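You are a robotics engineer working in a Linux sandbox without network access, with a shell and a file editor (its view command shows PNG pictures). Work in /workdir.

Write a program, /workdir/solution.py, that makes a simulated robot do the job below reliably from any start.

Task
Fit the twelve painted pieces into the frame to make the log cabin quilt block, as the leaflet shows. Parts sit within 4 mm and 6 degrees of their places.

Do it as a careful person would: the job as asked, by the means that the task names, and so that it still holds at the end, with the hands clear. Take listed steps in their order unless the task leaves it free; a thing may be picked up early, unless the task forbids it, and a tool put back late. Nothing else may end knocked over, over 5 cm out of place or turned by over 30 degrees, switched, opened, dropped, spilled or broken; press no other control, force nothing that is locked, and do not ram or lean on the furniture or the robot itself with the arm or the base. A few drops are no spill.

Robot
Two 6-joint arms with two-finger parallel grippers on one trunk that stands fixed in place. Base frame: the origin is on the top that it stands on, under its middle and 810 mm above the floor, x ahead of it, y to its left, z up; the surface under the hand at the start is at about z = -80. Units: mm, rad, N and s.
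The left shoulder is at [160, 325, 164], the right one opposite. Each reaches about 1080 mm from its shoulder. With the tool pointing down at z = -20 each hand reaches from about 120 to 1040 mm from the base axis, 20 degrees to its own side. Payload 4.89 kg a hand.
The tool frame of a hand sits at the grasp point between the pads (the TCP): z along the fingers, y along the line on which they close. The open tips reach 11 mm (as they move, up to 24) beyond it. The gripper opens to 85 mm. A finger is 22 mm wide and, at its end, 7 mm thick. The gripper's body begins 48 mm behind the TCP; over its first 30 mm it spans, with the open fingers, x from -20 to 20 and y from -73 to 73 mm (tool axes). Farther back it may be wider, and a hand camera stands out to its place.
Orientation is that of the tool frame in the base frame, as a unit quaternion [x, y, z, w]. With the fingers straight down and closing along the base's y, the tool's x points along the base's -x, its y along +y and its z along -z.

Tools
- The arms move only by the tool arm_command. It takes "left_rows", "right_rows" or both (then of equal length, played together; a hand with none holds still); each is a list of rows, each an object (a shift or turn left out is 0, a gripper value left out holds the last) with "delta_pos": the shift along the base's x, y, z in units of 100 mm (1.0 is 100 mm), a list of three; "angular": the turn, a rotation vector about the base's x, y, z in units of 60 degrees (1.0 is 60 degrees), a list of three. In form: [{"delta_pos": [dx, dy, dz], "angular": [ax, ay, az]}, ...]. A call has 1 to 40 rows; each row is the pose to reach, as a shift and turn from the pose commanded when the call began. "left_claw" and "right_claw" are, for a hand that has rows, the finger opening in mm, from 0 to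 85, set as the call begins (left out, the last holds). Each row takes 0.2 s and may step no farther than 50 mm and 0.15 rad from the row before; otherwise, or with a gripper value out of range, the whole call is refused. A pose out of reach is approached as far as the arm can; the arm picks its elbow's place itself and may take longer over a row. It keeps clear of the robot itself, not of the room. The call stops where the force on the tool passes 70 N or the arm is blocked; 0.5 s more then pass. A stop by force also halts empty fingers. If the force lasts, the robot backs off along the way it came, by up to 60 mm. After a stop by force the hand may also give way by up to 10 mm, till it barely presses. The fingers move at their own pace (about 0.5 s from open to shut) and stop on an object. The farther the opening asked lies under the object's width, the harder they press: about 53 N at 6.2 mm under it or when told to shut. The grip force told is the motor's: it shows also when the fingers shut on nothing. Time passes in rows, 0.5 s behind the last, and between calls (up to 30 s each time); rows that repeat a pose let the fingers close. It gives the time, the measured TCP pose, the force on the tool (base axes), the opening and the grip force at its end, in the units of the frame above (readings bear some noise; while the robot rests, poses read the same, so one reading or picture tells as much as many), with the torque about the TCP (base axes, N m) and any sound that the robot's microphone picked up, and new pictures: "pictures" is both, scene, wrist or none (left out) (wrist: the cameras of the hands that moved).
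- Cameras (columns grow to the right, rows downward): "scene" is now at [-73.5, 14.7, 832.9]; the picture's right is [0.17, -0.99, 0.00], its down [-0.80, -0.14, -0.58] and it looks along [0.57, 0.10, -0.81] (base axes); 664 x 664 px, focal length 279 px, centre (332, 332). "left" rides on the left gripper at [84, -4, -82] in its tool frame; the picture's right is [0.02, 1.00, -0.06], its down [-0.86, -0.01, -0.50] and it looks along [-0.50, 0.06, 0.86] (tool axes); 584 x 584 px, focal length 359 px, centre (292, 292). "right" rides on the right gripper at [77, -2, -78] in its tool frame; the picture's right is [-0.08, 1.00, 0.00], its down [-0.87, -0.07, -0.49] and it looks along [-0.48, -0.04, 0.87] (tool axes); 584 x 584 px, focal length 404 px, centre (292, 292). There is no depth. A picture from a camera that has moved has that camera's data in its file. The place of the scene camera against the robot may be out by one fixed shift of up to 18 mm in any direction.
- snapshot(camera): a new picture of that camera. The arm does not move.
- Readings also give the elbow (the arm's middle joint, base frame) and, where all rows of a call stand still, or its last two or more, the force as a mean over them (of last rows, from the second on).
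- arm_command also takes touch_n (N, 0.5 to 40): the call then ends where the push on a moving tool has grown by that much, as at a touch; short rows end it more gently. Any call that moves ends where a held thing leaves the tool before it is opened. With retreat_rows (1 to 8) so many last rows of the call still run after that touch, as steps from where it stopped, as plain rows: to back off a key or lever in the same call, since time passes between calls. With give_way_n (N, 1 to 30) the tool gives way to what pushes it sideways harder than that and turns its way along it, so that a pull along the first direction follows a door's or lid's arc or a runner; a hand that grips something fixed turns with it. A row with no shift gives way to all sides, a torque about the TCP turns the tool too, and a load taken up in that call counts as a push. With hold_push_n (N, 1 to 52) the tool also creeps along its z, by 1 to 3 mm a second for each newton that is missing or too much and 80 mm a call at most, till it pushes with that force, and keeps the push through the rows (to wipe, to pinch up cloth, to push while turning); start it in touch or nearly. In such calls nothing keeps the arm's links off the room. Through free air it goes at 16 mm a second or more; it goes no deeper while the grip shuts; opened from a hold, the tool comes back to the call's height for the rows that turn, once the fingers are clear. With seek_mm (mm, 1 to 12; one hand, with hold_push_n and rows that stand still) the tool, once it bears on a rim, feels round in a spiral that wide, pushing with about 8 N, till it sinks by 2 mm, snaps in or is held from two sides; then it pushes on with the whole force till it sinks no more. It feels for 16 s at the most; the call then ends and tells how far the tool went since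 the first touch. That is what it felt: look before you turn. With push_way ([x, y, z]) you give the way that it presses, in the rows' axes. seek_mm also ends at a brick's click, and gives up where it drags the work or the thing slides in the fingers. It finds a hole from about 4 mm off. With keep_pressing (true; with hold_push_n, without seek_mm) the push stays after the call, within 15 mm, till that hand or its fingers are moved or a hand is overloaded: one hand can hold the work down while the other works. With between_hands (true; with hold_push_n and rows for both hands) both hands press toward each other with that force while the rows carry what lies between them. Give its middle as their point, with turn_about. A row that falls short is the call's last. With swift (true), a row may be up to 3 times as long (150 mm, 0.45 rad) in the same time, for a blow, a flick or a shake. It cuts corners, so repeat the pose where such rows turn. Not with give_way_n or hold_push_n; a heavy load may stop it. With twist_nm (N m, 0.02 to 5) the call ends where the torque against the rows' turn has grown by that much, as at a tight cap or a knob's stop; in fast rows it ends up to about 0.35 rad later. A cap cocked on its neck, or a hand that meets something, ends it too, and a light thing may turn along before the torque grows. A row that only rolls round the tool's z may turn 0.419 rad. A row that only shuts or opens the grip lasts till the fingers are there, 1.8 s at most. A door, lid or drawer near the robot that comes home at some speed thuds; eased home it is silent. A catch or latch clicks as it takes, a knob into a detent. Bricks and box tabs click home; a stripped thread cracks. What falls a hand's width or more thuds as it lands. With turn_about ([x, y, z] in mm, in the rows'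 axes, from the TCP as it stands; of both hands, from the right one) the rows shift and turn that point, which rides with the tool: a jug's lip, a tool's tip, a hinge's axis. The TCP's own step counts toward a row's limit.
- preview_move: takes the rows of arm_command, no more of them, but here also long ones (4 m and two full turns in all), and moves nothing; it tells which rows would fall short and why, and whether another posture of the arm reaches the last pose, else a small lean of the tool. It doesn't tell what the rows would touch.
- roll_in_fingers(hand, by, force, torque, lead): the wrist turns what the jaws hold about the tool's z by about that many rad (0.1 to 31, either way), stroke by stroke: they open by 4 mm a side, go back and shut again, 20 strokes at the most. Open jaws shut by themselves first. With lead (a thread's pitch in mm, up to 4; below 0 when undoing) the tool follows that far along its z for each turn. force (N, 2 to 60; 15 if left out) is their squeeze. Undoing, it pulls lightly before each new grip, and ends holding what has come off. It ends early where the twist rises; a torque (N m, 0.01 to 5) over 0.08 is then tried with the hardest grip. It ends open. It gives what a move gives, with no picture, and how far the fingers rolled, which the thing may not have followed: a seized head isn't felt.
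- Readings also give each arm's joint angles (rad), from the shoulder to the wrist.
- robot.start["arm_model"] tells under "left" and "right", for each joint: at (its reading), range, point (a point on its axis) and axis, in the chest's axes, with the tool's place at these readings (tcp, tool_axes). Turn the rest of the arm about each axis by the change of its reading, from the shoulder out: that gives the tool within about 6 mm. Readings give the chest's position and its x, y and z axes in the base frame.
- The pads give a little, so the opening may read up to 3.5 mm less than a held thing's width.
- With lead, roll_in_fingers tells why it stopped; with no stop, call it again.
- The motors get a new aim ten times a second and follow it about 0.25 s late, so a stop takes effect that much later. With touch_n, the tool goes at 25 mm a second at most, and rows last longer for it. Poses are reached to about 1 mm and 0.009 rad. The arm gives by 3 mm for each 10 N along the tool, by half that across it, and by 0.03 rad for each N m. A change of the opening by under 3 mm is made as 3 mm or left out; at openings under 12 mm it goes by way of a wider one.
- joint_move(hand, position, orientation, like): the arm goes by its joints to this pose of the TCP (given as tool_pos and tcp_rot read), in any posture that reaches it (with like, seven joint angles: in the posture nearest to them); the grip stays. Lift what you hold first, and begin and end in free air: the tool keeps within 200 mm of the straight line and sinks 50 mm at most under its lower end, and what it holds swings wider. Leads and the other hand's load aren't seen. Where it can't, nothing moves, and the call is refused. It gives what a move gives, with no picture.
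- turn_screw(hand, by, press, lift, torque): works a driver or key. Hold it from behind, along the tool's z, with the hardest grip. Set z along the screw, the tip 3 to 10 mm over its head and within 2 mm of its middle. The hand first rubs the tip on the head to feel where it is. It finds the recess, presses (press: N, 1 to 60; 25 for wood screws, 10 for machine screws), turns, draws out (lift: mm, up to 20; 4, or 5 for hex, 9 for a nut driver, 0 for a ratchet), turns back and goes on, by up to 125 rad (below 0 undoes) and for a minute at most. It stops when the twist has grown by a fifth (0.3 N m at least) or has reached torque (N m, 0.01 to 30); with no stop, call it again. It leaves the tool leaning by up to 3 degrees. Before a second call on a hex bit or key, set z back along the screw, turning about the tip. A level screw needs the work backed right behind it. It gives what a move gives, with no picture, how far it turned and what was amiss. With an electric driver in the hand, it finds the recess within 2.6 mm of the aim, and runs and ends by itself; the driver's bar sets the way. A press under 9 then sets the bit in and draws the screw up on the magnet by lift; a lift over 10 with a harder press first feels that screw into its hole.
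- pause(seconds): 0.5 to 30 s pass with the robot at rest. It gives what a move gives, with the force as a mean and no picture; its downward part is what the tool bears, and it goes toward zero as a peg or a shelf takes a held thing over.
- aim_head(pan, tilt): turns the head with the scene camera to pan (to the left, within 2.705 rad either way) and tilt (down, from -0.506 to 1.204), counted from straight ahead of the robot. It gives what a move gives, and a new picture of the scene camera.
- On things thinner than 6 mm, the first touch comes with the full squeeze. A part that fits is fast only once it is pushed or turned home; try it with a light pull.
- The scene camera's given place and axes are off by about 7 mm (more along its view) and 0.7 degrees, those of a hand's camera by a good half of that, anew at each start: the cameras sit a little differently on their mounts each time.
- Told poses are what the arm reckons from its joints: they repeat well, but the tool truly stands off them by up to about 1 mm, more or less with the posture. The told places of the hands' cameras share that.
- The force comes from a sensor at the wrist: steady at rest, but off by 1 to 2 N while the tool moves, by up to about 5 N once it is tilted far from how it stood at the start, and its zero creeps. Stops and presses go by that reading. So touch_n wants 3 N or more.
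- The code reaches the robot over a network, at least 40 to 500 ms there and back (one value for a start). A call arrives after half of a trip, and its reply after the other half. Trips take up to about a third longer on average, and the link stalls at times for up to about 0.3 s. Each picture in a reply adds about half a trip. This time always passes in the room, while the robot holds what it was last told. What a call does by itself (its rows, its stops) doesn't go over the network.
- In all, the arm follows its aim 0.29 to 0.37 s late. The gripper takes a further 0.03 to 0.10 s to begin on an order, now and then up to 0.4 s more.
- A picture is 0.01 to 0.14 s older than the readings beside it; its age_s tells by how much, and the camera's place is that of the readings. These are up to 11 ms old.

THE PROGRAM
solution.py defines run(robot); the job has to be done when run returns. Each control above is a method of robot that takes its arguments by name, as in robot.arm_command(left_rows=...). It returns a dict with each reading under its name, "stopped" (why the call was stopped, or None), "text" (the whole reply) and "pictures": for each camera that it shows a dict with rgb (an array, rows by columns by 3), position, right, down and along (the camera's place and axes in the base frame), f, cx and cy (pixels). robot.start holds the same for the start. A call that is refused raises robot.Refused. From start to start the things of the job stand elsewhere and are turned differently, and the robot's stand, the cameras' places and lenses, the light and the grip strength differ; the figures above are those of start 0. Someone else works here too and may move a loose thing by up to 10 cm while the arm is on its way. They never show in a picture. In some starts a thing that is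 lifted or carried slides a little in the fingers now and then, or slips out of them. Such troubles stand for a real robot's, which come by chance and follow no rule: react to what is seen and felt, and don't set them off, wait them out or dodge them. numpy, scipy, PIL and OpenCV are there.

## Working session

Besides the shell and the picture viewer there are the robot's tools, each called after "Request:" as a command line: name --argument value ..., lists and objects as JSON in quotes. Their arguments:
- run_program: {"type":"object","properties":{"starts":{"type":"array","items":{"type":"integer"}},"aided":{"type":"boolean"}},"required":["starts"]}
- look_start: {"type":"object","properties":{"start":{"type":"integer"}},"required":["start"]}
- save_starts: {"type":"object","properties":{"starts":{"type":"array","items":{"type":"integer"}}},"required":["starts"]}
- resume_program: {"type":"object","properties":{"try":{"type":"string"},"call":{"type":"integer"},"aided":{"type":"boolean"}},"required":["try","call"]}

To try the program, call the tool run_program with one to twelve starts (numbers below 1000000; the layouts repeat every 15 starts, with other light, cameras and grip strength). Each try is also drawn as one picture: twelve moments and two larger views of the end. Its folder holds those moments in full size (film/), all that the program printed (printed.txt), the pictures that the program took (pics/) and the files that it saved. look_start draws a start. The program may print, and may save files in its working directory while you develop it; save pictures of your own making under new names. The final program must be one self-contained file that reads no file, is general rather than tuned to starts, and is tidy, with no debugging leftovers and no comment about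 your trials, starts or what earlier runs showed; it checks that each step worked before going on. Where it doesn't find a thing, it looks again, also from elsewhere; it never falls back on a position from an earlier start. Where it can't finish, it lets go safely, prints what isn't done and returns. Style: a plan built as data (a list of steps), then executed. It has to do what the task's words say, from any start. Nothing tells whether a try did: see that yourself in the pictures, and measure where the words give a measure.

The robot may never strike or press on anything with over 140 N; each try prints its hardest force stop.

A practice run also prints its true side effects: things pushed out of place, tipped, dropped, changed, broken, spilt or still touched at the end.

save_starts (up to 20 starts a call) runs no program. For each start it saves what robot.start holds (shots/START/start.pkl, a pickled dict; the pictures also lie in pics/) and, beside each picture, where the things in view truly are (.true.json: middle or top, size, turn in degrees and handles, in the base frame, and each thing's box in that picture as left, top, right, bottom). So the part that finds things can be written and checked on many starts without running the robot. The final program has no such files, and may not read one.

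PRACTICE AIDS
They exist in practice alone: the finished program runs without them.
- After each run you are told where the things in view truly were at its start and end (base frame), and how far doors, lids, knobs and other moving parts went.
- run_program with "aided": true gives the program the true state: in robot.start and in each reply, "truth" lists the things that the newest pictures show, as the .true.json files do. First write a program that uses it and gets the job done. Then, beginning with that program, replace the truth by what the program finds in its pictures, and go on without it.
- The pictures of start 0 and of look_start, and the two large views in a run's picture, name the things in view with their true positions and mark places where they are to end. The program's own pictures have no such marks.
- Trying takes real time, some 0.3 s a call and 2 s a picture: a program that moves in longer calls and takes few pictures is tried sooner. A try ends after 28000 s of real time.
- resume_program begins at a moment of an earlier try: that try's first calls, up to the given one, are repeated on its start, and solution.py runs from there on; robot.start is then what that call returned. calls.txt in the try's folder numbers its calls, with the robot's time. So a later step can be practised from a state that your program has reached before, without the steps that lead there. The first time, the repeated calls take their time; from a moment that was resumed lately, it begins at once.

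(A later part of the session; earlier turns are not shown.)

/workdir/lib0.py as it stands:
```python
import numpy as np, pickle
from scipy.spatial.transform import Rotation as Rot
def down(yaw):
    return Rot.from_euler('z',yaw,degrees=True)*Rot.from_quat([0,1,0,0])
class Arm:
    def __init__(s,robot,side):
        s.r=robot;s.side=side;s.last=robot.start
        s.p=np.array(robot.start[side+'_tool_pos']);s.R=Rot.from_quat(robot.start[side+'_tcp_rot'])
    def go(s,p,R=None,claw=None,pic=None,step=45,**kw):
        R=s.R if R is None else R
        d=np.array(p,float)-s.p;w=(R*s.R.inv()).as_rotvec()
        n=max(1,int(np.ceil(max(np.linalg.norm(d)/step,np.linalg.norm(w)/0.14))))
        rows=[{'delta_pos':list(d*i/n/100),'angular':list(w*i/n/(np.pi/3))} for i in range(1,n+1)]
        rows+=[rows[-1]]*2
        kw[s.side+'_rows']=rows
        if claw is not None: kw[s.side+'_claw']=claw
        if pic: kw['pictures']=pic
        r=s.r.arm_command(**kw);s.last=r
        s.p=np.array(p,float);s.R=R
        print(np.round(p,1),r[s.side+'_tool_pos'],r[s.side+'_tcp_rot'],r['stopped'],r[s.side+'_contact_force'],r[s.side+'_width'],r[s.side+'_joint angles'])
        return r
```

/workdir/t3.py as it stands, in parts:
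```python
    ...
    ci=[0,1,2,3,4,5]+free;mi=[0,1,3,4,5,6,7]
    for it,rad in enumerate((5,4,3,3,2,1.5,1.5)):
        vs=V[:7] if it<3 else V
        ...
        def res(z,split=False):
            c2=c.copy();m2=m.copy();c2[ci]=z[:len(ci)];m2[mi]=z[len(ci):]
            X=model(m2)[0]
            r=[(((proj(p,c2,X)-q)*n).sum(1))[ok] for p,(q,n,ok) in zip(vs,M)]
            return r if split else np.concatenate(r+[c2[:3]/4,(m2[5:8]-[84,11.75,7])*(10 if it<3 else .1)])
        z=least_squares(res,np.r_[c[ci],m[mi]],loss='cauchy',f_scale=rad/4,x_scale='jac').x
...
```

```bash
cd /workdir; sed -i 's|\[c2\[:3\]/4,|[c2[:3]/4*(3 if it<5 else .3),c2[3:6]/.006*(3 if it<5 else .3),c2[6:]/[.005,.01,1,1]*(30 if it<8 else .1),|; s|(5,4,3,3,2,1.5,1.5)|(5,4,3,7,6,5,4,3,2,2,1.5,1.5)|; s|(10 if it<3 else .1)|(10 if it<7 else .1)|' t3.py; python3 t3.py 2>/dev/null
```

```text
[] [ 5.433 -0.571  4.271 -0.     0.007  0.003  0.     0.     0.     0.   ] [ 782.622 -261.47   -62.1      3.056    1.052   84.655   11.309    6.805   18.   ] [0.145 0.166 0.188 0.146 0.116 0.1   0.154 0.323 0.269 0.32    nan]
[6] [ 5.436 -0.438  4.391  0.     0.007  0.004 -0.002  0.     0.     0.   ] [ 782.624 -261.468  -62.1      3.055    1.054   84.649   11.306    6.776   18.   ] [0.136 0.175 0.193 0.148 0.115 0.105 0.15  0.336 0.265 0.276   nan]
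[6, 7] [ 5.551 -0.718  5.072 -0.001  0.006  0.003 -0.002 -0.007  0.     0.   ] [ 782.62  -261.467  -62.1      3.056    1.053   84.625   11.291    6.611   18.   ] [0.155 0.172 0.195 0.149 0.132 0.099 0.157 0.327 0.418 0.153   nan]
[ 0.07 -0.17 -0.19  0.82  0.07 -0.16  0.05 -0.02  0.09 -0.08  0.16  0.09]
[-0.12  0.14 -0.23  0.68 -0.38  0.09  0.04 -0.2  -0.23 -0.07  0.19 -0.02]
[-0.08 -0.23 -0.32 -0.06 -0.33 -0.21 -0.09  0.07 -0.09 -0.19  0.14  0.01]
[-0.08  0.72 -0.15 -0.29  0.01  0.06  0.04 -0.17 -0.27  0.01  0.33 -0.08]
[ 0.1   0.21  0.03  0.41  0.2   0.03 -0.03  0.16  0.09  0.07 -0.05  0.02]
[ 0.03  0.27  0.11 -0.2   0.12  0.08 -0.03  0.08 -0.09  0.19 -0.02 -0.14]
[ 0.11  0.84  0.18 -0.05  0.24 -0.01  0.25  0.17 -0.05 -0.17  0.12  0.05]
[ 0.3    nan  0.01   nan -0.1    nan -0.32   nan -1.08 -0.01 -0.56  0.44]
[  nan  0.51   nan   nan   nan -0.1   0.5    nan   nan   nan   nan   nan]
[-0.15 -0.1    nan   nan -0.04 -0.18   nan   nan   nan   nan   nan   nan]
[nan nan nan nan nan nan nan nan nan nan nan nan]
[6, 7, 8, 9] [ 5.518 -0.718  5.013  0.001  0.007  0.003 -0.002 -0.006  0.029 -0.561] [ 782.618 -261.467  -62.1      3.056    1.054   84.628   11.288    6.517   18.   ] [0.159 0.175 0.185 0.144 0.126 0.097 0.155 0.356 0.385 0.158   nan]
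```

```bash
cd /workdir; cat lib0.py > solution.py; sed -i "s/^        print(np.round(p,1).*$//" solution.py; cat >> solution.py <<'E'
def run(robot):
    a=Arm(robot,'right');P=[]
    def err(tag):
        r=a.last
        print(tag,np.round(np.array(r['right_tool_pos'])-a.p,1),np.round((Rot.from_quat(r['right_tcp_rot'])*a.R.inv()).as_rotvec()*1000),r['right_contact_force'],r['right_width'],r['right_finger_force'],r['stopped'],[(k,v) for k,v in r.items() if 'sound' in k or 'heard' in k])
    a.go([550,-300,280],down(0))
    k=1.052;C=np.array([782.62,-261.47,0]);F=Rot.from_euler('z',175.1,degrees=True);top=-75.8+18*k;ftop=-62.1+18*k
    d=4.5
    for (x,y,yaw),(sx,sy),side,claw in (((618,-107,24),(1,0),0,22),((598,-178,-21),(.5,-1),-90,0),((707,-85,48),(-1,-.5),180,22),((420,-198,-9),(0,1),90,0),((463,-124,18),(.5,-2.96),-90,22),((578,-260,8),(-2.96,-.5),180,0)):
        a.go([x,y,top+23.7+25],down(yaw),claw=34)
        P.append(a.go([x,y,top+23.7-d],step=10,pic='wrist'));err('down')
        P.append(a.go(a.p,claw=claw,pic='wrist'));err('shut')
        P.append(a.go([x,y,ftop+23.7+25],step=15,pic='wrist'));err('lift')
        o=F.apply([np.cos(np.radians(side)),np.sin(np.radians(side)),0])
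        t=C+F.apply([sx*24*k,sy*24*k,0]);ty=(175.1+side+90+90)%180-90
        P.append(a.go(t+o*3+[0,0,ftop+23.7+25],down(ty),pic='wrist'));err('hover')
        a.go(t+o*3+[0,0,ftop+23.7+5.5],step=8);err('low')
        P.append(a.go(t+[0,0,ftop+23.7+5.5],step=1,pic='wrist'));err('in')
        for i in range(2):
            r=a.last;p,R=a.p,a.R
            a.p=np.array(r['right_tool_pos']);a.R=Rot.from_quat(r['right_tcp_rot'])
            a.go(p,R);err('corr')
        a.go(t+[0,0,ftop+23.7+.7],step=1);err('set')
        a.go(a.p,claw=31);err('open')
        P.append(a.go(a.p+[0,0,40],step=15,pic='wrist'))
        print('target',t,[(o['centre'],o['yaw'],o['tilt']) for o in a.last['truth'] if np.hypot(*(o['centre']-t)[:2])<12])
    pickle.dump([robot.start]+P,open('P.pkl','wb'))
E
```

```text
(no output)
```

Request:
run_program --starts '[5]' --aided true

```text
start 5: the program ran to its end; ended at 150 s after 73 calls; force stops 0; side effects: none; picture: runs/006_start5/film.png
truly, at the start (base frame, mm): painted square middle [618.0, -107.0, -66.0], turned 114.0 degrees; painted strip middle [598.0, -178.0, -66.0], turned -21.0 degrees; painted strip middle [707.0, -85.0, -66.0], turned -132.0 degrees; painted strip middle [420.0, -198.0, -66.0], turned 171.0 degrees; painted strip middle [964.0, -343.0, -66.0], turned 37.0 degrees; painted strip middle [848.0, -454.0, -66.0], turned 178.0 degrees; painted strip middle [491.0, -322.0, -66.0], turned -171.0 degrees; painted strip middle [967.0, -409.0, -66.0], turned 178.0 degrees; painted strip middle [1030.0, -218.0, -66.0], turned -134.0 degrees; painted strip middle [463.0, -124.0, -66.0], turned 18.0 degrees; painted strip middle [578.0, -260.0, -66.0], turned -172.0 degrees; painted strip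 middle [949.0, -177.0, -66.0], turned -91.0 degrees; block leaflet middle [674.0, -592.0, 50.0], turned 178.0 degrees
truly, at the end (base frame, mm): painted square middle [757.0, -260.0, -53.0], turned 175.0 degrees; painted strip middle [772.0, -235.0, -53.0], turned -5.0 degrees; painted strip middle [814.0, -252.0, -53.0], turned -95.0 degrees; painted strip middle [780.0, -287.0, -53.0], turned 175.0 degrees; painted strip middle [964.0, -343.0, -66.0], turned 37.0 degrees; painted strip middle [491.0, -322.0, -66.0], turned -171.0 degrees; painted strip middle [967.0, -409.0, -66.0], turned 178.0 degrees; painted strip middle [1030.0, -218.0, -66.0], turned -134.0 degrees; painted strip middle [776.0, -185.0, -53.0], turned -5.0 degrees; painted strip middle [859.0, -256.0, -53.0], turned -95.0 degrees; painted strip middle [949.0, -177.0, -66.0], turned -91.0 degrees; block frame middle [781.0, -276.0, -58.0], turned 175.0 degrees; block leaflet middle [674.0, -592.0, 50.0], turned 178.0 degrees
-251.04874346    0.        ] [([814.0, -252.0, -53.0], -95.0, 0)]
down [-0.7 -0.2 -0. ] [ 2.  4. -1.] [0.3, -0.5, 0.1] 34.1 0.0 None []
shut [-0.7 -0.2  0.2] [ 2.  4. -1.] [-0.1, -0.3, 0.7] 24.9 63.6 None []
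lift [-0.9 -0.3  0.4] [ 2.  4. -1.] [0.3, 0.0, -0.7] 24.9 63.5 None []
hover [-1.   0.3  0.3] [-4.  0. -5.] [-0.1, -0.5, -0.2] 24.9 63.5 None []
low [-0.7  0.1  1.2] [-4.  0. -5.] [0.4, -0.6, -0.2] 24.9 63.9 None []
in [-0.4 -0.3  0.8] [-4.  0. -5.] [0.4, -0.4, 0.0] 24.9 63.6 None []
corr [-0.1 -0.1 -0. ] [ 2. -2.  1.] [0.1, -1.6, -0.2] 24.9 63.5 None []
corr [-0.1 -0.1 -0. ] [ 2. -2.  1.] [0.4, -1.3, 0.0] 24.9 63.6 None []
set [-0.1  0.1  0.2] [ 4. -2.  1.] [0.2, -0.6, 0.2] 24.9 63.6 None []
open [-0.1  0.  -0.6] [-6.  0.  1.] [0.6, -0.7, 0.4] 31.2 0.1 None []
target [ 780.46339352 -286.62572604    0.        ] [([781.0, -287.0, -53.0], 175.0, 0), ([781.0, -276.0, -58.0], 175.0, 0)]
down [-0.1  0.6 -0.6] [-3.  4. -1.] [0.3, -0.4, -0.2] 34.3 0.1 None []
shut [-0.1  0.6 -0.5] [-3.  4. -1.] [0.4, -0.3, 0.0] 24.9 17.8 None []
lift [-0.5  0.6 -0.2] [-3.  4. -1.] [0.2, -0.3, -1.0] 24.9 18.1 None []
hover [-0.2  0.  -0.6] [-2.  6.  5.] [-0.4, -0.5, -0.4] 24.9 18.0 None []
low [-0.4  0.  -0.6] [-2.  6.  5.] [0.1, -0.2, 0.0] 24.9 18.0 None []
in [ 0.2  1.  -0.8] [-2.  6.  5.] [0.2, -0.3, -0.4] 24.9 17.8 None []
corr [-0.3  0.1  0.1] [-4. -4. -5.] [0.1, 0.0, -0.4] 24.9 17.6 None []
corr [-0.2  0.  -0.1] [ 8.  4. -3.] [0.2, -0.2, -0.4] 24.9 17.9 None []
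set [-0.  -0.1  0.1] [ 8.  4. -3.] [0.1, -0.5, -0.3] 24.9 17.9 None []
open [-0.  -0.1  0.1] [ 8.  4. -3.] [0.0, -0.7, 0.0] 30.8 0.0 None []
target [ 776.42569215 -185.93074769    0.        ] [([776.0, -187.0, -53.0], -6.0, 0)]
down [ 0.1 -0.2  0.8] [ 6. -2.  2.] [0.2, -0.5, 0.2] 34.1 0.0 None []
shut [ 0.1 -0.3  0.8] [ 6. -2.  2.] [0.4, -0.5, 0.2] 24.9 63.9 None []
lift [-0.6 -0.4  0.4] [ 6. -2.  2.] [-0.2, -0.4, -1.0] 24.9 63.6 None []
hover [-0.2 -0.3 -0. ] [ 3.  6. -1.] [-0.1, -0.6, -0.5] 24.9 63.7 None []
low [-0.  -0.1  0.7] [ 3.  6. -1.] [0.0, -0.5, -0.2] 24.9 63.5 None []
in [-0.2 -0.5  0.6] [ 2.  4. -5.] [1.6, -0.4, -0.6] 24.9 64.0 None []
corr [ 0.1 -0.5  0.5] [ 1.  1. -1.] [2.0, -0.5, 0.0] 24.9 63.3 None []
corr [ 0.5  0.7 -0.3] [-7.  2.  5.] [1.8, -0.3, 0.2] 24.9 64.3 None []
set [ 0.3  0.8 -0.5] [-7.  5.  8.] [0.7, -0.6, -0.2] 24.9 63.6 None []
open [ 0.3  0.8 -0.5] [-7.  2.  8.] [-0.3, -0.3, 0.2] 31.2 0.1 None []
target [ 858.15925231 -255.27569215    0.        ] [([859.0, -256.0, -53.0], -95.0, 0)]
```

```bash
cd /workdir; head -33 runs/006_start5/printed.txt | cut -c1-90; python3 -c "
from PIL import Image
import pickle,numpy as np
P=pickle.load(open('runs/006_start5/P.pkl','rb'))
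W=Image.new('RGB',(584*3,584*2))
for k,n in enumerate([4,16,18,28,35,36]):
    W.paste(Image.fromarray(P[n]['pictures']['right']['rgb']).point(lambda v:min(255,v*1.5)),((k%3)*584,(k//3)*584))
W.save('v/a.png')
for r in P[1:20]: print(r['right_joint angles'])
"
```

```text
down [-0.6 -0.5  0.2] [-3. -3. -4.] [0.2, 0.1, 0.1] 34.3 0.1 None []
shut [-0.5 -0.4  0.6] [-3. -3. -4.] [0.1, -0.3, 0.0] 24.9 17.2 None []
lift [-0.3 -0.2  0.2] [-3. -3. -4.] [-0.2, -0.4, -0.9] 24.9 18.2 None []
hover [-0.3 -0.2  0.3] [ 1. -4. -1.] [-0.2, 0.0, -0.5] 24.9 17.9 None []
low [-0.5 -0.3 -0.1] [ 1. -4. -1.] [-0.1, -0.4, 0.0] 24.9 17.8 None []
in [ 0.  -0.2  0.1] [ 1. -4. -1.] [0.0, -0.2, -0.4] 24.9 18.2 None []
corr [-0.2 -0.2 -0.1] [ 4.  4. -1.] [-0.5, -0.4, -0.2] 24.9 17.7 None []
corr [-0.2  0.  -0.1] [-7. -1. -1.] [0.1, -0.3, -0.2] 24.9 18.0 None []
set [-0.3 -0.1  0.6] [-7. -1. -1.] [0.3, -0.2, 0.4] 24.9 17.8 None []
open [-0.2  0.1 -0.3] [-7. -1. -1.] [0.0, -0.4, 0.5] 30.8 0.1 None []
target [ 757.46427396 -259.31339352    0.        ] [([757.0, -258.0, -53.0], 174.0, 0)]
down [-0.2  0.1 -0.1] [4. 1. 2.] [0.2, -0.1, 0.4] 34.1 0.0 None []
shut [-0.2  0.1  0.1] [4. 1. 2.] [0.2, 0.2, 0.8] 24.9 63.8 None []
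lift [-0.1  0.5  0.1] [-2. 11.  2.] [-0.2, -0.1, -0.5] 24.9 63.9 None []
hover [-0.3 -0.4  0.6] [-4.  4. -3.] [0.1, 0.1, -0.2] 24.9 63.9 None []
low [ 0.1 -0.2  0.3] [-4.  6. -3.] [-0.1, -0.2, -0.1] 24.9 62.9 None []
in [-0.3  0.9  0.5] [-4.  6. -3.] [0.3, -0.3, -0.2] 24.9 63.5 None []
corr [ 0.2 -0.4 -0.9] [6. 4. 5.] [-0.1, -0.1, 0.2] 24.9 63.7 None []
corr [ 0.3 -0.3 -0. ] [-6. -4. -5.] [0.0, -0.4, 0.1] 24.9 63.0 None []
set [ 0.2 -0.3  0.7] [-6. -4. -5.] [0.0, 0.0, 0.1] 24.9 64.0 None []
open [ 0.2 -0.3  0.7] [-6. -4. -5.] [-0.1, -0.1, 0.2] 31.2 0.1 None []
target [ 772.19874346 -235.23597072    0.        ] [([773.0, -236.0, -53.0], -5.0, 0)]
down [-0.1 -0.3  0.5] [ 1. -8. -6.] [-0.1, -0.2, 0.2] 34.3 0.0 None []
shut [ 0.  -0.2  0.8] [ 1. -8. -6.] [-0.1, -0.3, 0.3] 24.9 17.5 None []
lift [ 0.4 -0.5  0.1] [ 1. -8. -6.] [0.1, 0.0, -0.4] 24.9 17.7 None []
hover [-0. -1. -0.] [ 7. -5. -5.] [-0.3, -0.1, -0.4] 24.9 17.4 None []
low [-0.  -0.9  0.8] [ 5. -6. -5.] [-0.1, -0.1, -0.1] 24.9 17.6 None []
in [ 0.1 -0.1  0.6] [ 5. -6. -5.] [0.2, 0.0, -0.3] 24.9 17.8 None []
corr [ 0.6 -0.3 -0.7] [0. 6. 5.] [-0.1, -0.2, 0.1] 24.9 17.6 None []
corr [-0.5 -0.2  0.4] [-3. -6. -4.] [2.2, -1.1, -0.2] 24.9 17.3 None []
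set [-0.2  0.1  0.6] [-2. -4. -6.] [0.5, -0.2, -0.3] 24.9 17.6 None []
open [-0.2  0.1  0.6] [-2. -4. -6.] [0.1, -0.2, -0.1] 30.8 0.1 None []
target [ 808.85402928 -251.04874346    0.        ] [([814.0, -252.0, -53.0], -95.0, 0)]
[0.302, 0.67, 0.0, 1.744, 2.416, 1.574, -0.113]
[0.302, 0.67, 0.0, 1.744, 2.416, 1.574, -0.113]
[0.302, 0.597, 0.0, 1.726, 2.325, 1.574, -0.113]
[0.038, 0.731, 0.0, 1.477, 2.211, 1.571, -1.445]
[0.038, 0.764, 0.0, 1.473, 2.243, 1.571, -1.445]
[0.04, 0.716, 0.0, 1.454, 2.171, 1.578, -1.442]
[0.192, 0.592, 0.0, 1.901, 2.492, 1.567, 0.557]
[0.192, 0.592, 0.0, 1.901, 2.492, 1.567, 0.557]
[0.194, 0.513, 0.0, 1.874, 2.379, 1.571, 0.559]
[0.075, 0.782, 0.0, 1.377, 2.154, 1.573, 0.164]
[0.073, 0.806, 0.0, 1.389, 2.19, 1.573, 0.161]
[0.072, 0.756, 0.0, 1.379, 2.138, 1.576, 0.161]
[0.293, 0.822, 0.0, 1.436, 2.267, 1.571, -0.538]
[0.293, 0.822, 0.0, 1.436, 2.267, 1.571, -0.538]
[0.291, 0.761, 0.0, 1.421, 2.19, 1.571, -0.539]
[0.044, 0.848, 0.0, 1.253, 2.105, 1.564, -1.438]
[0.044, 0.867, 0.0, 1.272, 2.145, 1.566, -1.436]
[0.047, 0.824, 0.0, 1.253, 2.079, 1.573, -1.433]
[0.229, 0.346, 0.0, 2.384, 2.728, 1.569, 0.386]
```

View /workdir/v/a.png

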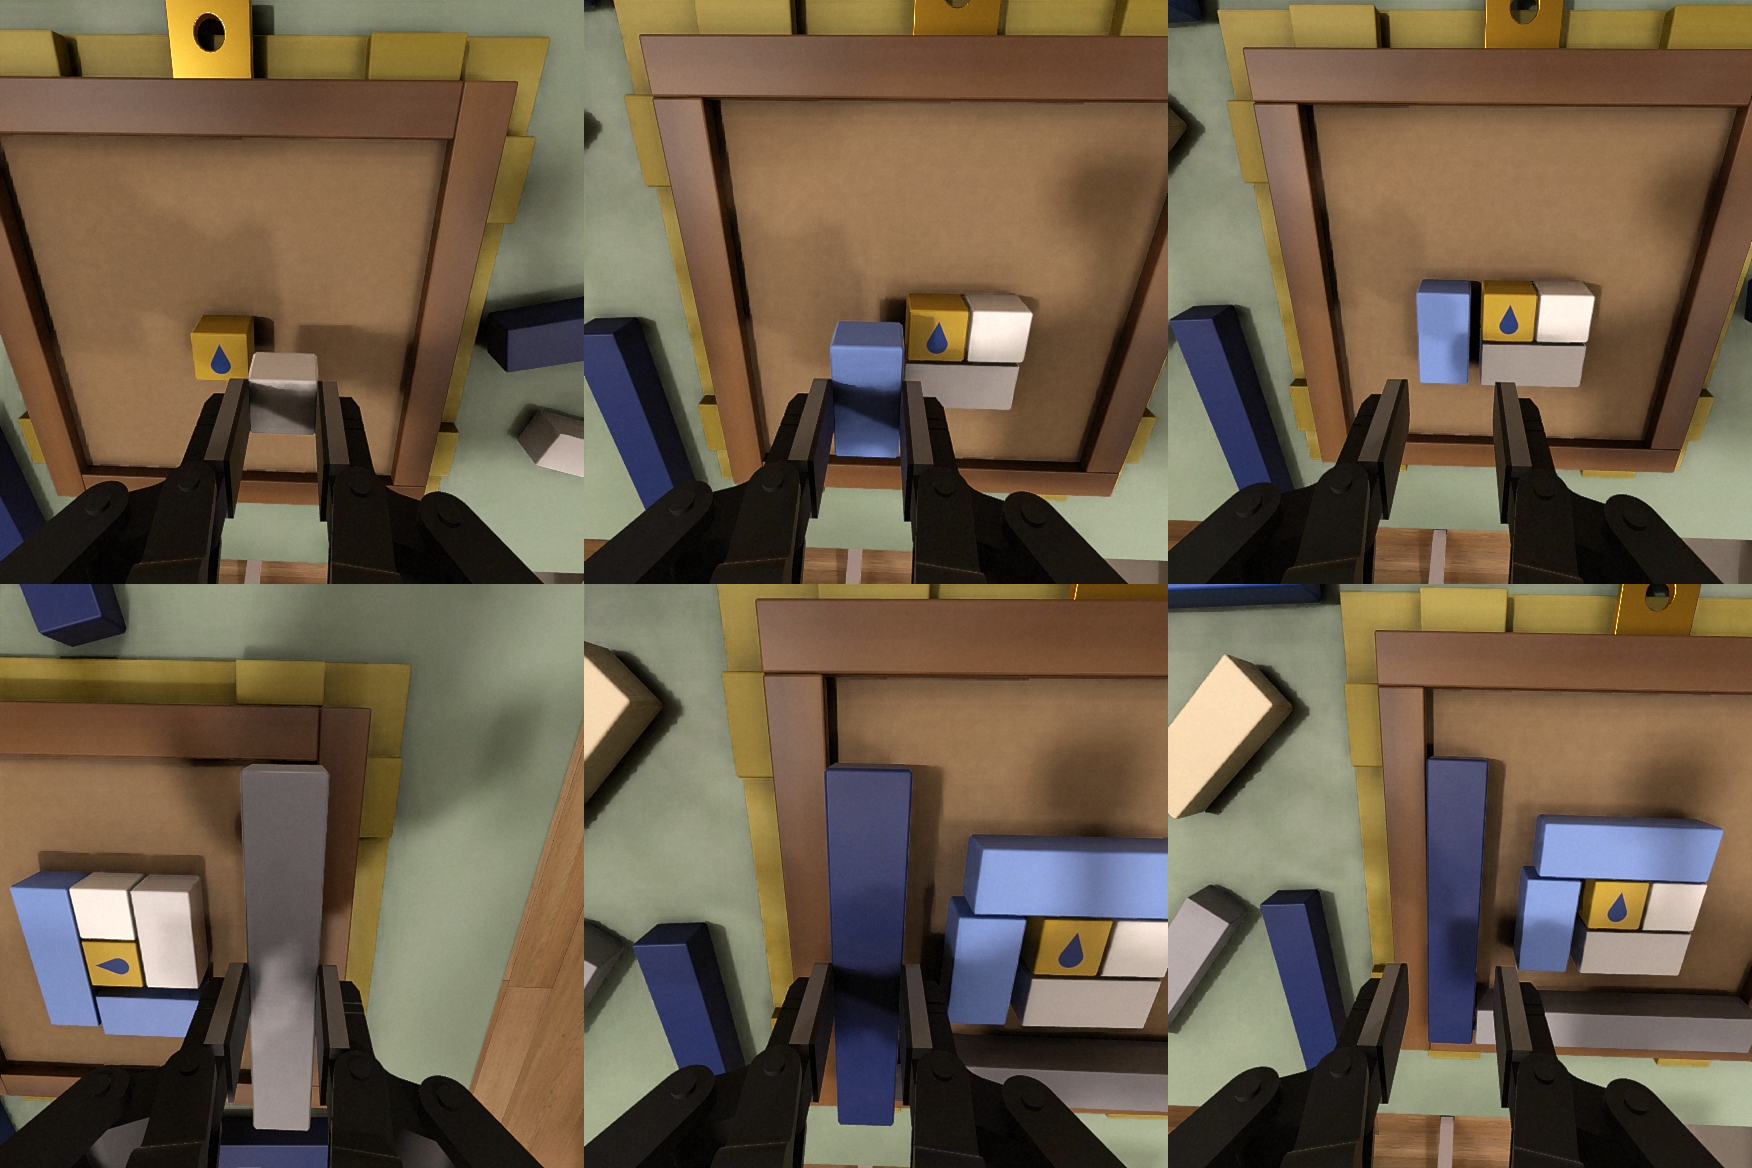

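```bash
cd /workdir; cat lib0.py > solution.py; sed -i "s/^        print(np.round(p,1).*$//" solution.py; cat >> solution.py <<'E'
def run(robot):
    a=Arm(robot,'right');L=[]
    def err(tag):
        r=a.last
        L.append((tag,a.p.copy(),a.R.as_quat(),np.array(r['right_tool_pos']),np.array(r['right_tcp_rot']),r['right_joint angles']))
    a.go([550,-300,280],down(0))
    p=np.array([780.,-260,30])
    a.go(p,down(85));err('0')
    for i in range(25): a.go(p+[.1*i,0,0]);err('x')
    for i in range(25): a.go(a.p,down(85+i*.0573));err('yaw')
    for i in range(12): a.go(p+[2.4,.3*i,0]);err('y')
    for i in range(12): a.go(p+[0,0,(i%2)*10],down(85));err('z')
    for i in range(12): a.go(p,down(85+(i%2)*5));err('r')
    pickle.dump(L,open('L.pkl','wb'))
E
```

```text
(no output)
```

Request:
run_program --starts '[5]'

```text
start 5: the program ran to its end; ended at 132 s after 88 calls; force stops 0; side effects: none; picture: runs/007_start5/film.png
truly, at the start (base frame, mm): painted square middle [618.0, -107.0, -66.0], turned 114.0 degrees; painted strip middle [598.0, -178.0, -66.0], turned -21.0 degrees; painted strip middle [707.0, -85.0, -66.0], turned -132.0 degrees; painted strip middle [420.0, -198.0, -66.0], turned 171.0 degrees; painted strip middle [964.0, -343.0, -66.0], turned 37.0 degrees; painted strip middle [848.0, -454.0, -66.0], turned 178.0 degrees; painted strip middle [491.0, -322.0, -66.0], turned -171.0 degrees; painted strip middle [967.0, -409.0, -66.0], turned 178.0 degrees; painted strip middle [1030.0, -218.0, -66.0], turned -134.0 degrees; painted strip middle [463.0, -124.0, -66.0], turned 18.0 degrees; painted strip middle [578.0, -260.0, -66.0], turned -172.0 degrees; painted strip middle [949.0, -177.0, -66.0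], turned -91.0 degrees; block leaflet middle [674.0, -592.0, 50.0], turned 178.0 degrees
truly, at the end (base frame, mm): painted square middle [618.0, -107.0, -66.0], turned 114.0 degrees; painted strip middle [598.0, -178.0, -66.0], turned -21.0 degrees; painted strip middle [707.0, -85.0, -66.0], turned -132.0 degrees; painted strip middle [420.0, -198.0, -66.0], turned 171.0 degrees; painted strip middle [964.0, -343.0, -66.0], turned 37.0 degrees; painted strip middle [491.0, -322.0, -66.0], turned -171.0 degrees; painted strip middle [967.0, -409.0, -66.0], turned 178.0 degrees; painted strip middle [1030.0, -218.0, -66.0], turned -134.0 degrees; painted strip middle [463.0, -124.0, -66.0], turned 18.0 degrees; painted strip middle [578.0, -260.0, -66.0], turned -172.0 degrees; painted strip middle [949.0, -177.0, -66.0], turned -91.0 degrees; block frame middle [782.0, -276.0, -58.0], turned 175.0 degrees; block leaflet middle [674.0, -592.0, 50.0], turned 178.0 degrees
```

```bash
cd /workdir; python3 -c "
import pickle,numpy as np,glob
from lib0 import *
L=pickle.load(open(sorted(glob.glob('runs/*/L.pkl'))[-1],'rb'))
p0=np.array([780,-260,30]);R0=down(85)
f=lambda v,d:' '.join(f'{x:.{d}f}' for x in v)
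for t,p,q,pm,qm,j in L:
    print(t,f(p-p0,1),f((Rot.from_quat(q)*R0.inv()).as_rotvec()[2:]*1000,0),'|',f(pm-p0,1),'|',f((Rot.from_quat(qm)*R0.inv()).as_rotvec()*1000,0))
"
```

```text
0 0.0 0.0 0.0 0 | -0.3 0.4 -0.4 | 1 -1 1
x 0.0 0.0 0.0 0 | -0.4 0.3 -0.2 | 1 -1 1
x 0.1 0.0 0.0 0 | -0.4 0.3 -0.2 | 1 -1 1
x 0.2 0.0 0.0 0 | -0.4 0.3 -0.3 | 1 -1 1
x 0.3 0.0 0.0 0 | -0.3 0.3 -0.2 | 1 -1 1
x 0.4 0.0 0.0 0 | -0.3 0.3 -0.2 | 1 -1 1
x 0.5 0.0 0.0 0 | 0.5 -0.2 -0.2 | 1 -1 1
x 0.6 0.0 0.0 0 | 0.5 -0.2 -0.2 | 1 -1 1
x 0.7 0.0 0.0 0 | 0.5 -0.2 -0.2 | 1 -1 1
x 0.8 0.0 0.0 0 | 0.5 -0.2 -0.2 | 1 -1 1
x 0.9 0.0 0.0 0 | 0.5 -0.2 -0.2 | 1 -1 1
x 1.0 0.0 0.0 0 | 0.5 -0.2 -0.2 | 1 -1 1
x 1.1 0.0 0.0 0 | 0.5 -0.2 -0.2 | 1 -1 1
x 1.2 0.0 0.0 0 | 0.5 -0.2 -0.2 | 1 -1 1
x 1.3 0.0 0.0 0 | 0.5 -0.2 -0.2 | 1 -1 1
x 1.4 0.0 0.0 0 | 0.5 -0.2 -0.2 | 1 -1 1
x 1.5 0.0 0.0 0 | 1.6 -0.4 -0.2 | 1 -1 1
x 1.6 0.0 0.0 0 | 1.5 -0.4 -0.2 | 1 -1 1
x 1.7 0.0 0.0 0 | 1.6 -0.3 -0.2 | 1 -1 1
x 1.8 0.0 0.0 0 | 1.5 -0.3 -0.2 | 1 -1 1
x 1.9 0.0 0.0 0 | 1.5 -0.3 -0.2 | 1 -1 1
x 2.0 0.0 0.0 0 | 1.6 -0.3 -0.2 | 1 -1 1
x 2.1 0.0 0.0 0 | 1.5 -0.4 -0.2 | 1 -1 1
x 2.2 0.0 0.0 0 | 1.6 -0.4 -0.2 | 1 -1 1
x 2.3 0.0 0.0 0 | 1.5 -0.3 -0.2 | 1 -1 1
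x 2.4 0.0 0.0 0 | 1.5 -0.3 -0.2 | 1 -1 1
yaw 2.4 0.0 0.0 0 | 1.6 -0.3 -0.2 | 1 -1 1
yaw 2.4 0.0 0.0 1 | 1.5 -0.4 -0.2 | 1 -1 1
yaw 2.4 0.0 0.0 2 | 1.6 -0.3 -0.2 | 1 -1 1
yaw 2.4 0.0 0.0 3 | 1.5 -0.3 -0.2 | 1 -1 1
yaw 2.4 0.0 0.0 4 | 1.5 -0.3 -0.2 | 1 -1 1
yaw 2.4 0.0 0.0 5 | 1.6 -0.4 -0.2 | 1 -1 1
yaw 2.4 0.0 0.0 6 | 1.6 -0.3 -0.3 | 3 -0 9
yaw 2.4 0.0 0.0 7 | 1.6 -0.3 -0.2 | 3 -0 9
yaw 2.4 0.0 0.0 8 | 1.6 -0.3 -0.3 | 3 -0 9
yaw 2.4 0.0 0.0 9 | 1.6 -0.3 -0.3 | 3 -0 9
yaw 2.4 0.0 0.0 10 | 1.6 -0.3 -0.3 | 3 -0 9
yaw 2.4 0.0 0.0 11 | 1.6 -0.3 -0.2 | 3 -0 9
yaw 2.4 0.0 0.0 12 | 1.6 -0.3 -0.3 | 3 -0 9
yaw 2.4 0.0 0.0 13 | 1.6 -0.3 -0.3 | 3 -0 9
yaw 2.4 0.0 0.0 14 | 1.6 -0.3 -0.3 | 3 -0 9
yaw 2.4 0.0 0.0 15 | 1.6 -0.3 -0.3 | 3 -0 18
yaw 2.4 0.0 0.0 16 | 1.6 -0.3 -0.3 | 3 -0 18
yaw 2.4 0.0 0.0 17 | 1.6 -0.3 -0.3 | 3 -0 18
yaw 2.4 0.0 0.0 18 | 1.6 -0.3 -0.3 | 3 -0 18
yaw 2.4 0.0 0.0 19 | 1.6 -0.3 -0.3 | 3 -0 18
yaw 2.4 0.0 0.0 20 | 1.6 -0.3 -0.3 | 3 -0 18
yaw 2.4 0.0 0.0 21 | 1.6 -0.3 -0.3 | 3 -0 18
yaw 2.4 0.0 0.0 22 | 1.6 -0.3 -0.3 | 3 -0 18
yaw 2.4 0.0 0.0 23 | 1.6 -0.3 -0.3 | 3 -0 26
yaw 2.4 0.0 0.0 24 | 1.6 -0.3 -0.3 | 3 -0 26
y 2.4 0.0 0.0 24 | 1.6 -0.3 -0.3 | 3 -0 26
y 2.4 0.3 0.0 24 | 1.9 0.5 -0.5 | 3 -0 26
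y 2.4 0.6 0.0 24 | 1.9 0.5 -0.5 | 3 -0 26
y 2.4 0.9 0.0 24 | 1.9 0.5 -0.5 | 3 -0 26
y 2.4 1.2 0.0 24 | 1.9 0.5 -0.5 | 3 -0 26
y 2.4 1.5 0.0 24 | 2.0 1.6 -0.4 | 3 -0 26
y 2.4 1.8 0.0 24 | 2.0 1.6 -0.4 | 3 -0 26
y 2.4 2.1 0.0 24 | 2.0 1.6 -0.4 | 3 -0 26
y 2.4 2.4 0.0 24 | 2.4 2.8 -0.6 | 3 -0 26
y 2.4 2.7 0.0 24 | 2.4 2.7 -0.5 | 3 -0 26
y 2.4 3.0 0.0 24 | 2.4 2.7 -0.5 | 3 -0 26
y 2.4 3.3 0.0 24 | 2.4 2.7 -0.5 | 3 -0 26
z 0.0 0.0 0.0 0 | -0.3 0.2 -0.5 | 3 -0 1
z 0.0 0.0 10.0 0 | -0.5 0.5 9.8 | 3 -0 1
z 0.0 0.0 0.0 0 | -0.5 0.4 0.2 | 3 -0 1
z 0.0 0.0 10.0 0 | -0.5 0.3 9.9 | 3 -0 1
z 0.0 0.0 0.0 0 | -0.4 0.5 0.2 | 3 -0 1
z 0.0 0.0 10.0 0 | -0.3 0.4 10.1 | 1 -1 1
z 0.0 0.0 0.0 0 | -0.7 -0.6 -0.4 | 3 -0 1
z 0.0 0.0 10.0 0 | -0.5 0.5 10.0 | 3 -0 1
z 0.0 0.0 0.0 0 | -0.7 -0.4 0.3 | 3 -0 1
z 0.0 0.0 10.0 0 | -0.7 -0.3 10.5 | 1 -1 1
z 0.0 0.0 0.0 0 | -0.7 -0.3 -0.2 | 3 -0 1
z 0.0 0.0 10.0 0 | -0.6 -0.2 10.1 | 3 -0 1
r 0.0 0.0 0.0 0 | -0.8 -0.2 0.3 | 3 -0 1
r 0.0 0.0 0.0 87 | -0.8 -0.1 0.2 | 3 -0 84
r 0.0 0.0 0.0 0 | -0.8 -0.1 0.2 | 3 -0 -5
r 0.0 0.0 0.0 87 | -0.7 -0.1 0.2 | 3 -0 89
r 0.0 0.0 0.0 0 | -0.7 0.0 0.1 | 3 -0 -2
r 0.0 0.0 0.0 87 | -0.7 0.0 0.0 | 3 -0 84
r 0.0 0.0 0.0 0 | -0.7 0.0 0.0 | 3 -0 4
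r 0.0 0.0 0.0 87 | -0.7 0.0 -0.1 | 3 -0 87
r 0.0 0.0 0.0 0 | -0.7 0.1 -0.1 | 3 -0 4
r 0.0 0.0 0.0 87 | -0.7 0.1 -0.2 | 3 -0 84
r 0.0 0.0 0.0 0 | -0.7 0.1 -0.2 | 3 -0 1
r 0.0 0.0 0.0 87 | -0.7 0.2 -0.4 | 3 -0 86
```

```bash
cd /workdir; cat > truth.py <<'E'
import json,glob,os,numpy as np
def things(s):
    T=[]
    for f in glob.glob(f'shots/{s}/pics/*.true.json'): T+=json.load(open(f))['things']
    return T
def layout(s):
    d={}
    for q in map(int,os.listdir('shots')):
        if q%15==s%15:
            for o in things(q):
                if o['name']=='block frame':
                    a=np.radians(o['yaw']);d['yaw']=a;d['k']=o['size'][0]/204
                    d['c']=np.array(o['centre'][:2])-np.array([-np.sin(a),np.cos(a)])*13*d['k']
                if o['name']=='block leaflet': d['leaf']=o
                if o['name']=='painted strip' and not o['tilt']: d['z']=o['foot_top_z'][0]
    return d
E
cat > t4.py <<'E'
import pickle,numpy as np,cv2,os
from scipy import ndimage as ni
from truth import *
ims=[]
for s in sorted(map(int,os.listdir('shots'))):
    p=pickle.load(open(f'shots/{s}/start.pkl','rb'))['pictures']['scene']
    res=8
    X,Y=np.meshgrid(np.arange(1300,200,-res),np.arange(1000,-1000,-res),indexing='ij')
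    W=np.stack([X,Y,0*X-60],-1)-p['position'];d=W@p['along']
    im=cv2.remap(cv2.GaussianBlur(p['rgb'],(0,0),.6),(p['cx']-.5+p['f']*(W@p['right'])/d).astype('f4'),(p['cy']-.5+p['f']*(W@p['down'])/d).astype('f4'),cv2.INTER_LINEAR)
    L=np.log(im.astype('f4')+8)
    warm=L[...,0]-(L[...,1]+L[...,2])/2
    green=L[...,1]-(L[...,0]*.7+L[...,2]*.3)
    def ring(m,r,n=16): return np.stack([ni.shift(m,(round(r/res*np.cos(a)),round(r/res*np.sin(a))),order=0,mode='nearest') for a in np.arange(n)*2*np.pi/n])
    sc=np.percentile(np.concatenate([ring(warm,40),ring(warm,80)]),20,axis=0)-np.percentile(ring(warm,175),70,axis=0)
    y=(L[...,0]+L[...,1])/2-L[...,2]*.7
    h=y-np.percentile(ring(y,45),85,axis=0)
    sc2=np.minimum(sc,h)
    out=[]
    for S in (sc,sc2):
        S=S.copy()
        for k in range(2):
            i=np.unravel_index(S.argmax(),S.shape);c=np.array([X[i],Y[i]]);out.append((round(float(S[i]),2),int(np.linalg.norm(c-layout(s).get('c',0)))));S[np.hypot(X-c[0],Y-c[1])<200]=-1
    print(s,out)
    if s<15: ims.append(im)
cv2.imwrite('v/a.png',np.vstack([np.hstack(ims[i:i+5]) for i in (0,5,10)])[...,::-1])
E
python3 t4.py
```

```text
0 [(0.39, 35), (0.12, 910), (0.27, 14), (0.02, 366)]
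1 [(0.36, 28), (0.1, 590), (0.33, 19), (0.03, 482)]
2 [(0.43, 9), (0.33, 1036), (0.42, 14), (0.05, 474)]
3 [(0.35, 12), (0.14, 932), (0.35, 9), (0.06, 1307)]
4 [(0.35, 854), (0.16, 1276), (0.34, 818), (0.02, 886)]
5 [(0.39, 1217), (0.33, 21), (0.33, 21), (0.02, 1239)]
6 [(0.41, 41), (0.33, 1078), (0.4, 23), (0.04, 1067)]
7 [(0.34, 30), (0.17, 1111), (0.31, 20), (0.04, 603)]
8 [(0.31, 887), (0.26, 1225), (0.24, 869), (0.05, 592)]
9 [(0.4, 14), (0.15, 899), (0.38, 10), (0.05, 930)]
10 [(0.35, 41), (0.17, 1094), (0.34, 24), (0.04, 348)]
11 [(0.4, 21), (0.09, 501), (0.39, 10), (0.04, 358)]
12 [(0.39, 18), (0.24, 724), (0.33, 6), (0.04, 472)]
13 [(0.28, 1075), (0.27, 25), (0.17, 3), (0.06, 1005)]
14 [(0.4, 40), (0.16, 1050), (0.39, 16), (0.04, 1023)]
15 [(0.4, 46), (0.13, 618), (0.39, 19), (0.07, 374)]
16 [(0.35, 14), (0.13, 394), (0.23, 34), (0.04, 361)]
17 [(0.35, 16), (0.21, 849), (0.33, 30), (0.05, 559)]
18 [(0.4, 24), (0.1, 1016), (0.16, 1), (0.03, 747)]
19 [(0.4, 798), (0.23, 1260), (0.39, 779), (0.03, 1123)]
20 [(0.34, 21), (0.24, 921), (0.33, 14), (0.03, 802)]
21 [(0.44, 25), (0.29, 1107), (0.43, 11), (0.03, 913)]
22 [(0.33, 6), (0.23, 1189), (0.32, 13), (0.03, 815)]
23 [(0.41, 837), (0.2, 1534), (0.36, 848), (0.05, 1485)]
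24 [(0.45, 51), (0.29, 741), (0.42, 15), (0.05, 1095)]
25 [(0.35, 20), (0.18, 613), (0.34, 11), (0.03, 810)]
26 [(0.36, 29), (0.23, 687), (0.27, 14), (0.05, 340)]
27 [(0.33, 43), (0.27, 1183), (0.29, 24), (0.03, 589)]
28 [(0.37, 25), (0.12, 703), (0.31, 9), (0.07, 426)]
29 [(0.39, 504), (0.32, 57), (0.31, 41), (0.03, 489)]
41 [(0.36, 21), (0.17, 613), (0.35, 13), (0.03, 801)]
42 [(0.39, 690), (0.35, 50), (0.28, 17), (0.09, 346)]
56 [(0.34, 10), (0.12, 1074), (0.33, 23), (0.05, 496)]
57 [(0.31, 1024), (0.31, 28), (0.29, 16), (0.05, 488)]
71 [(0.49, 22), (0.32, 602), (0.31, 11), (0.04, 527)]
```

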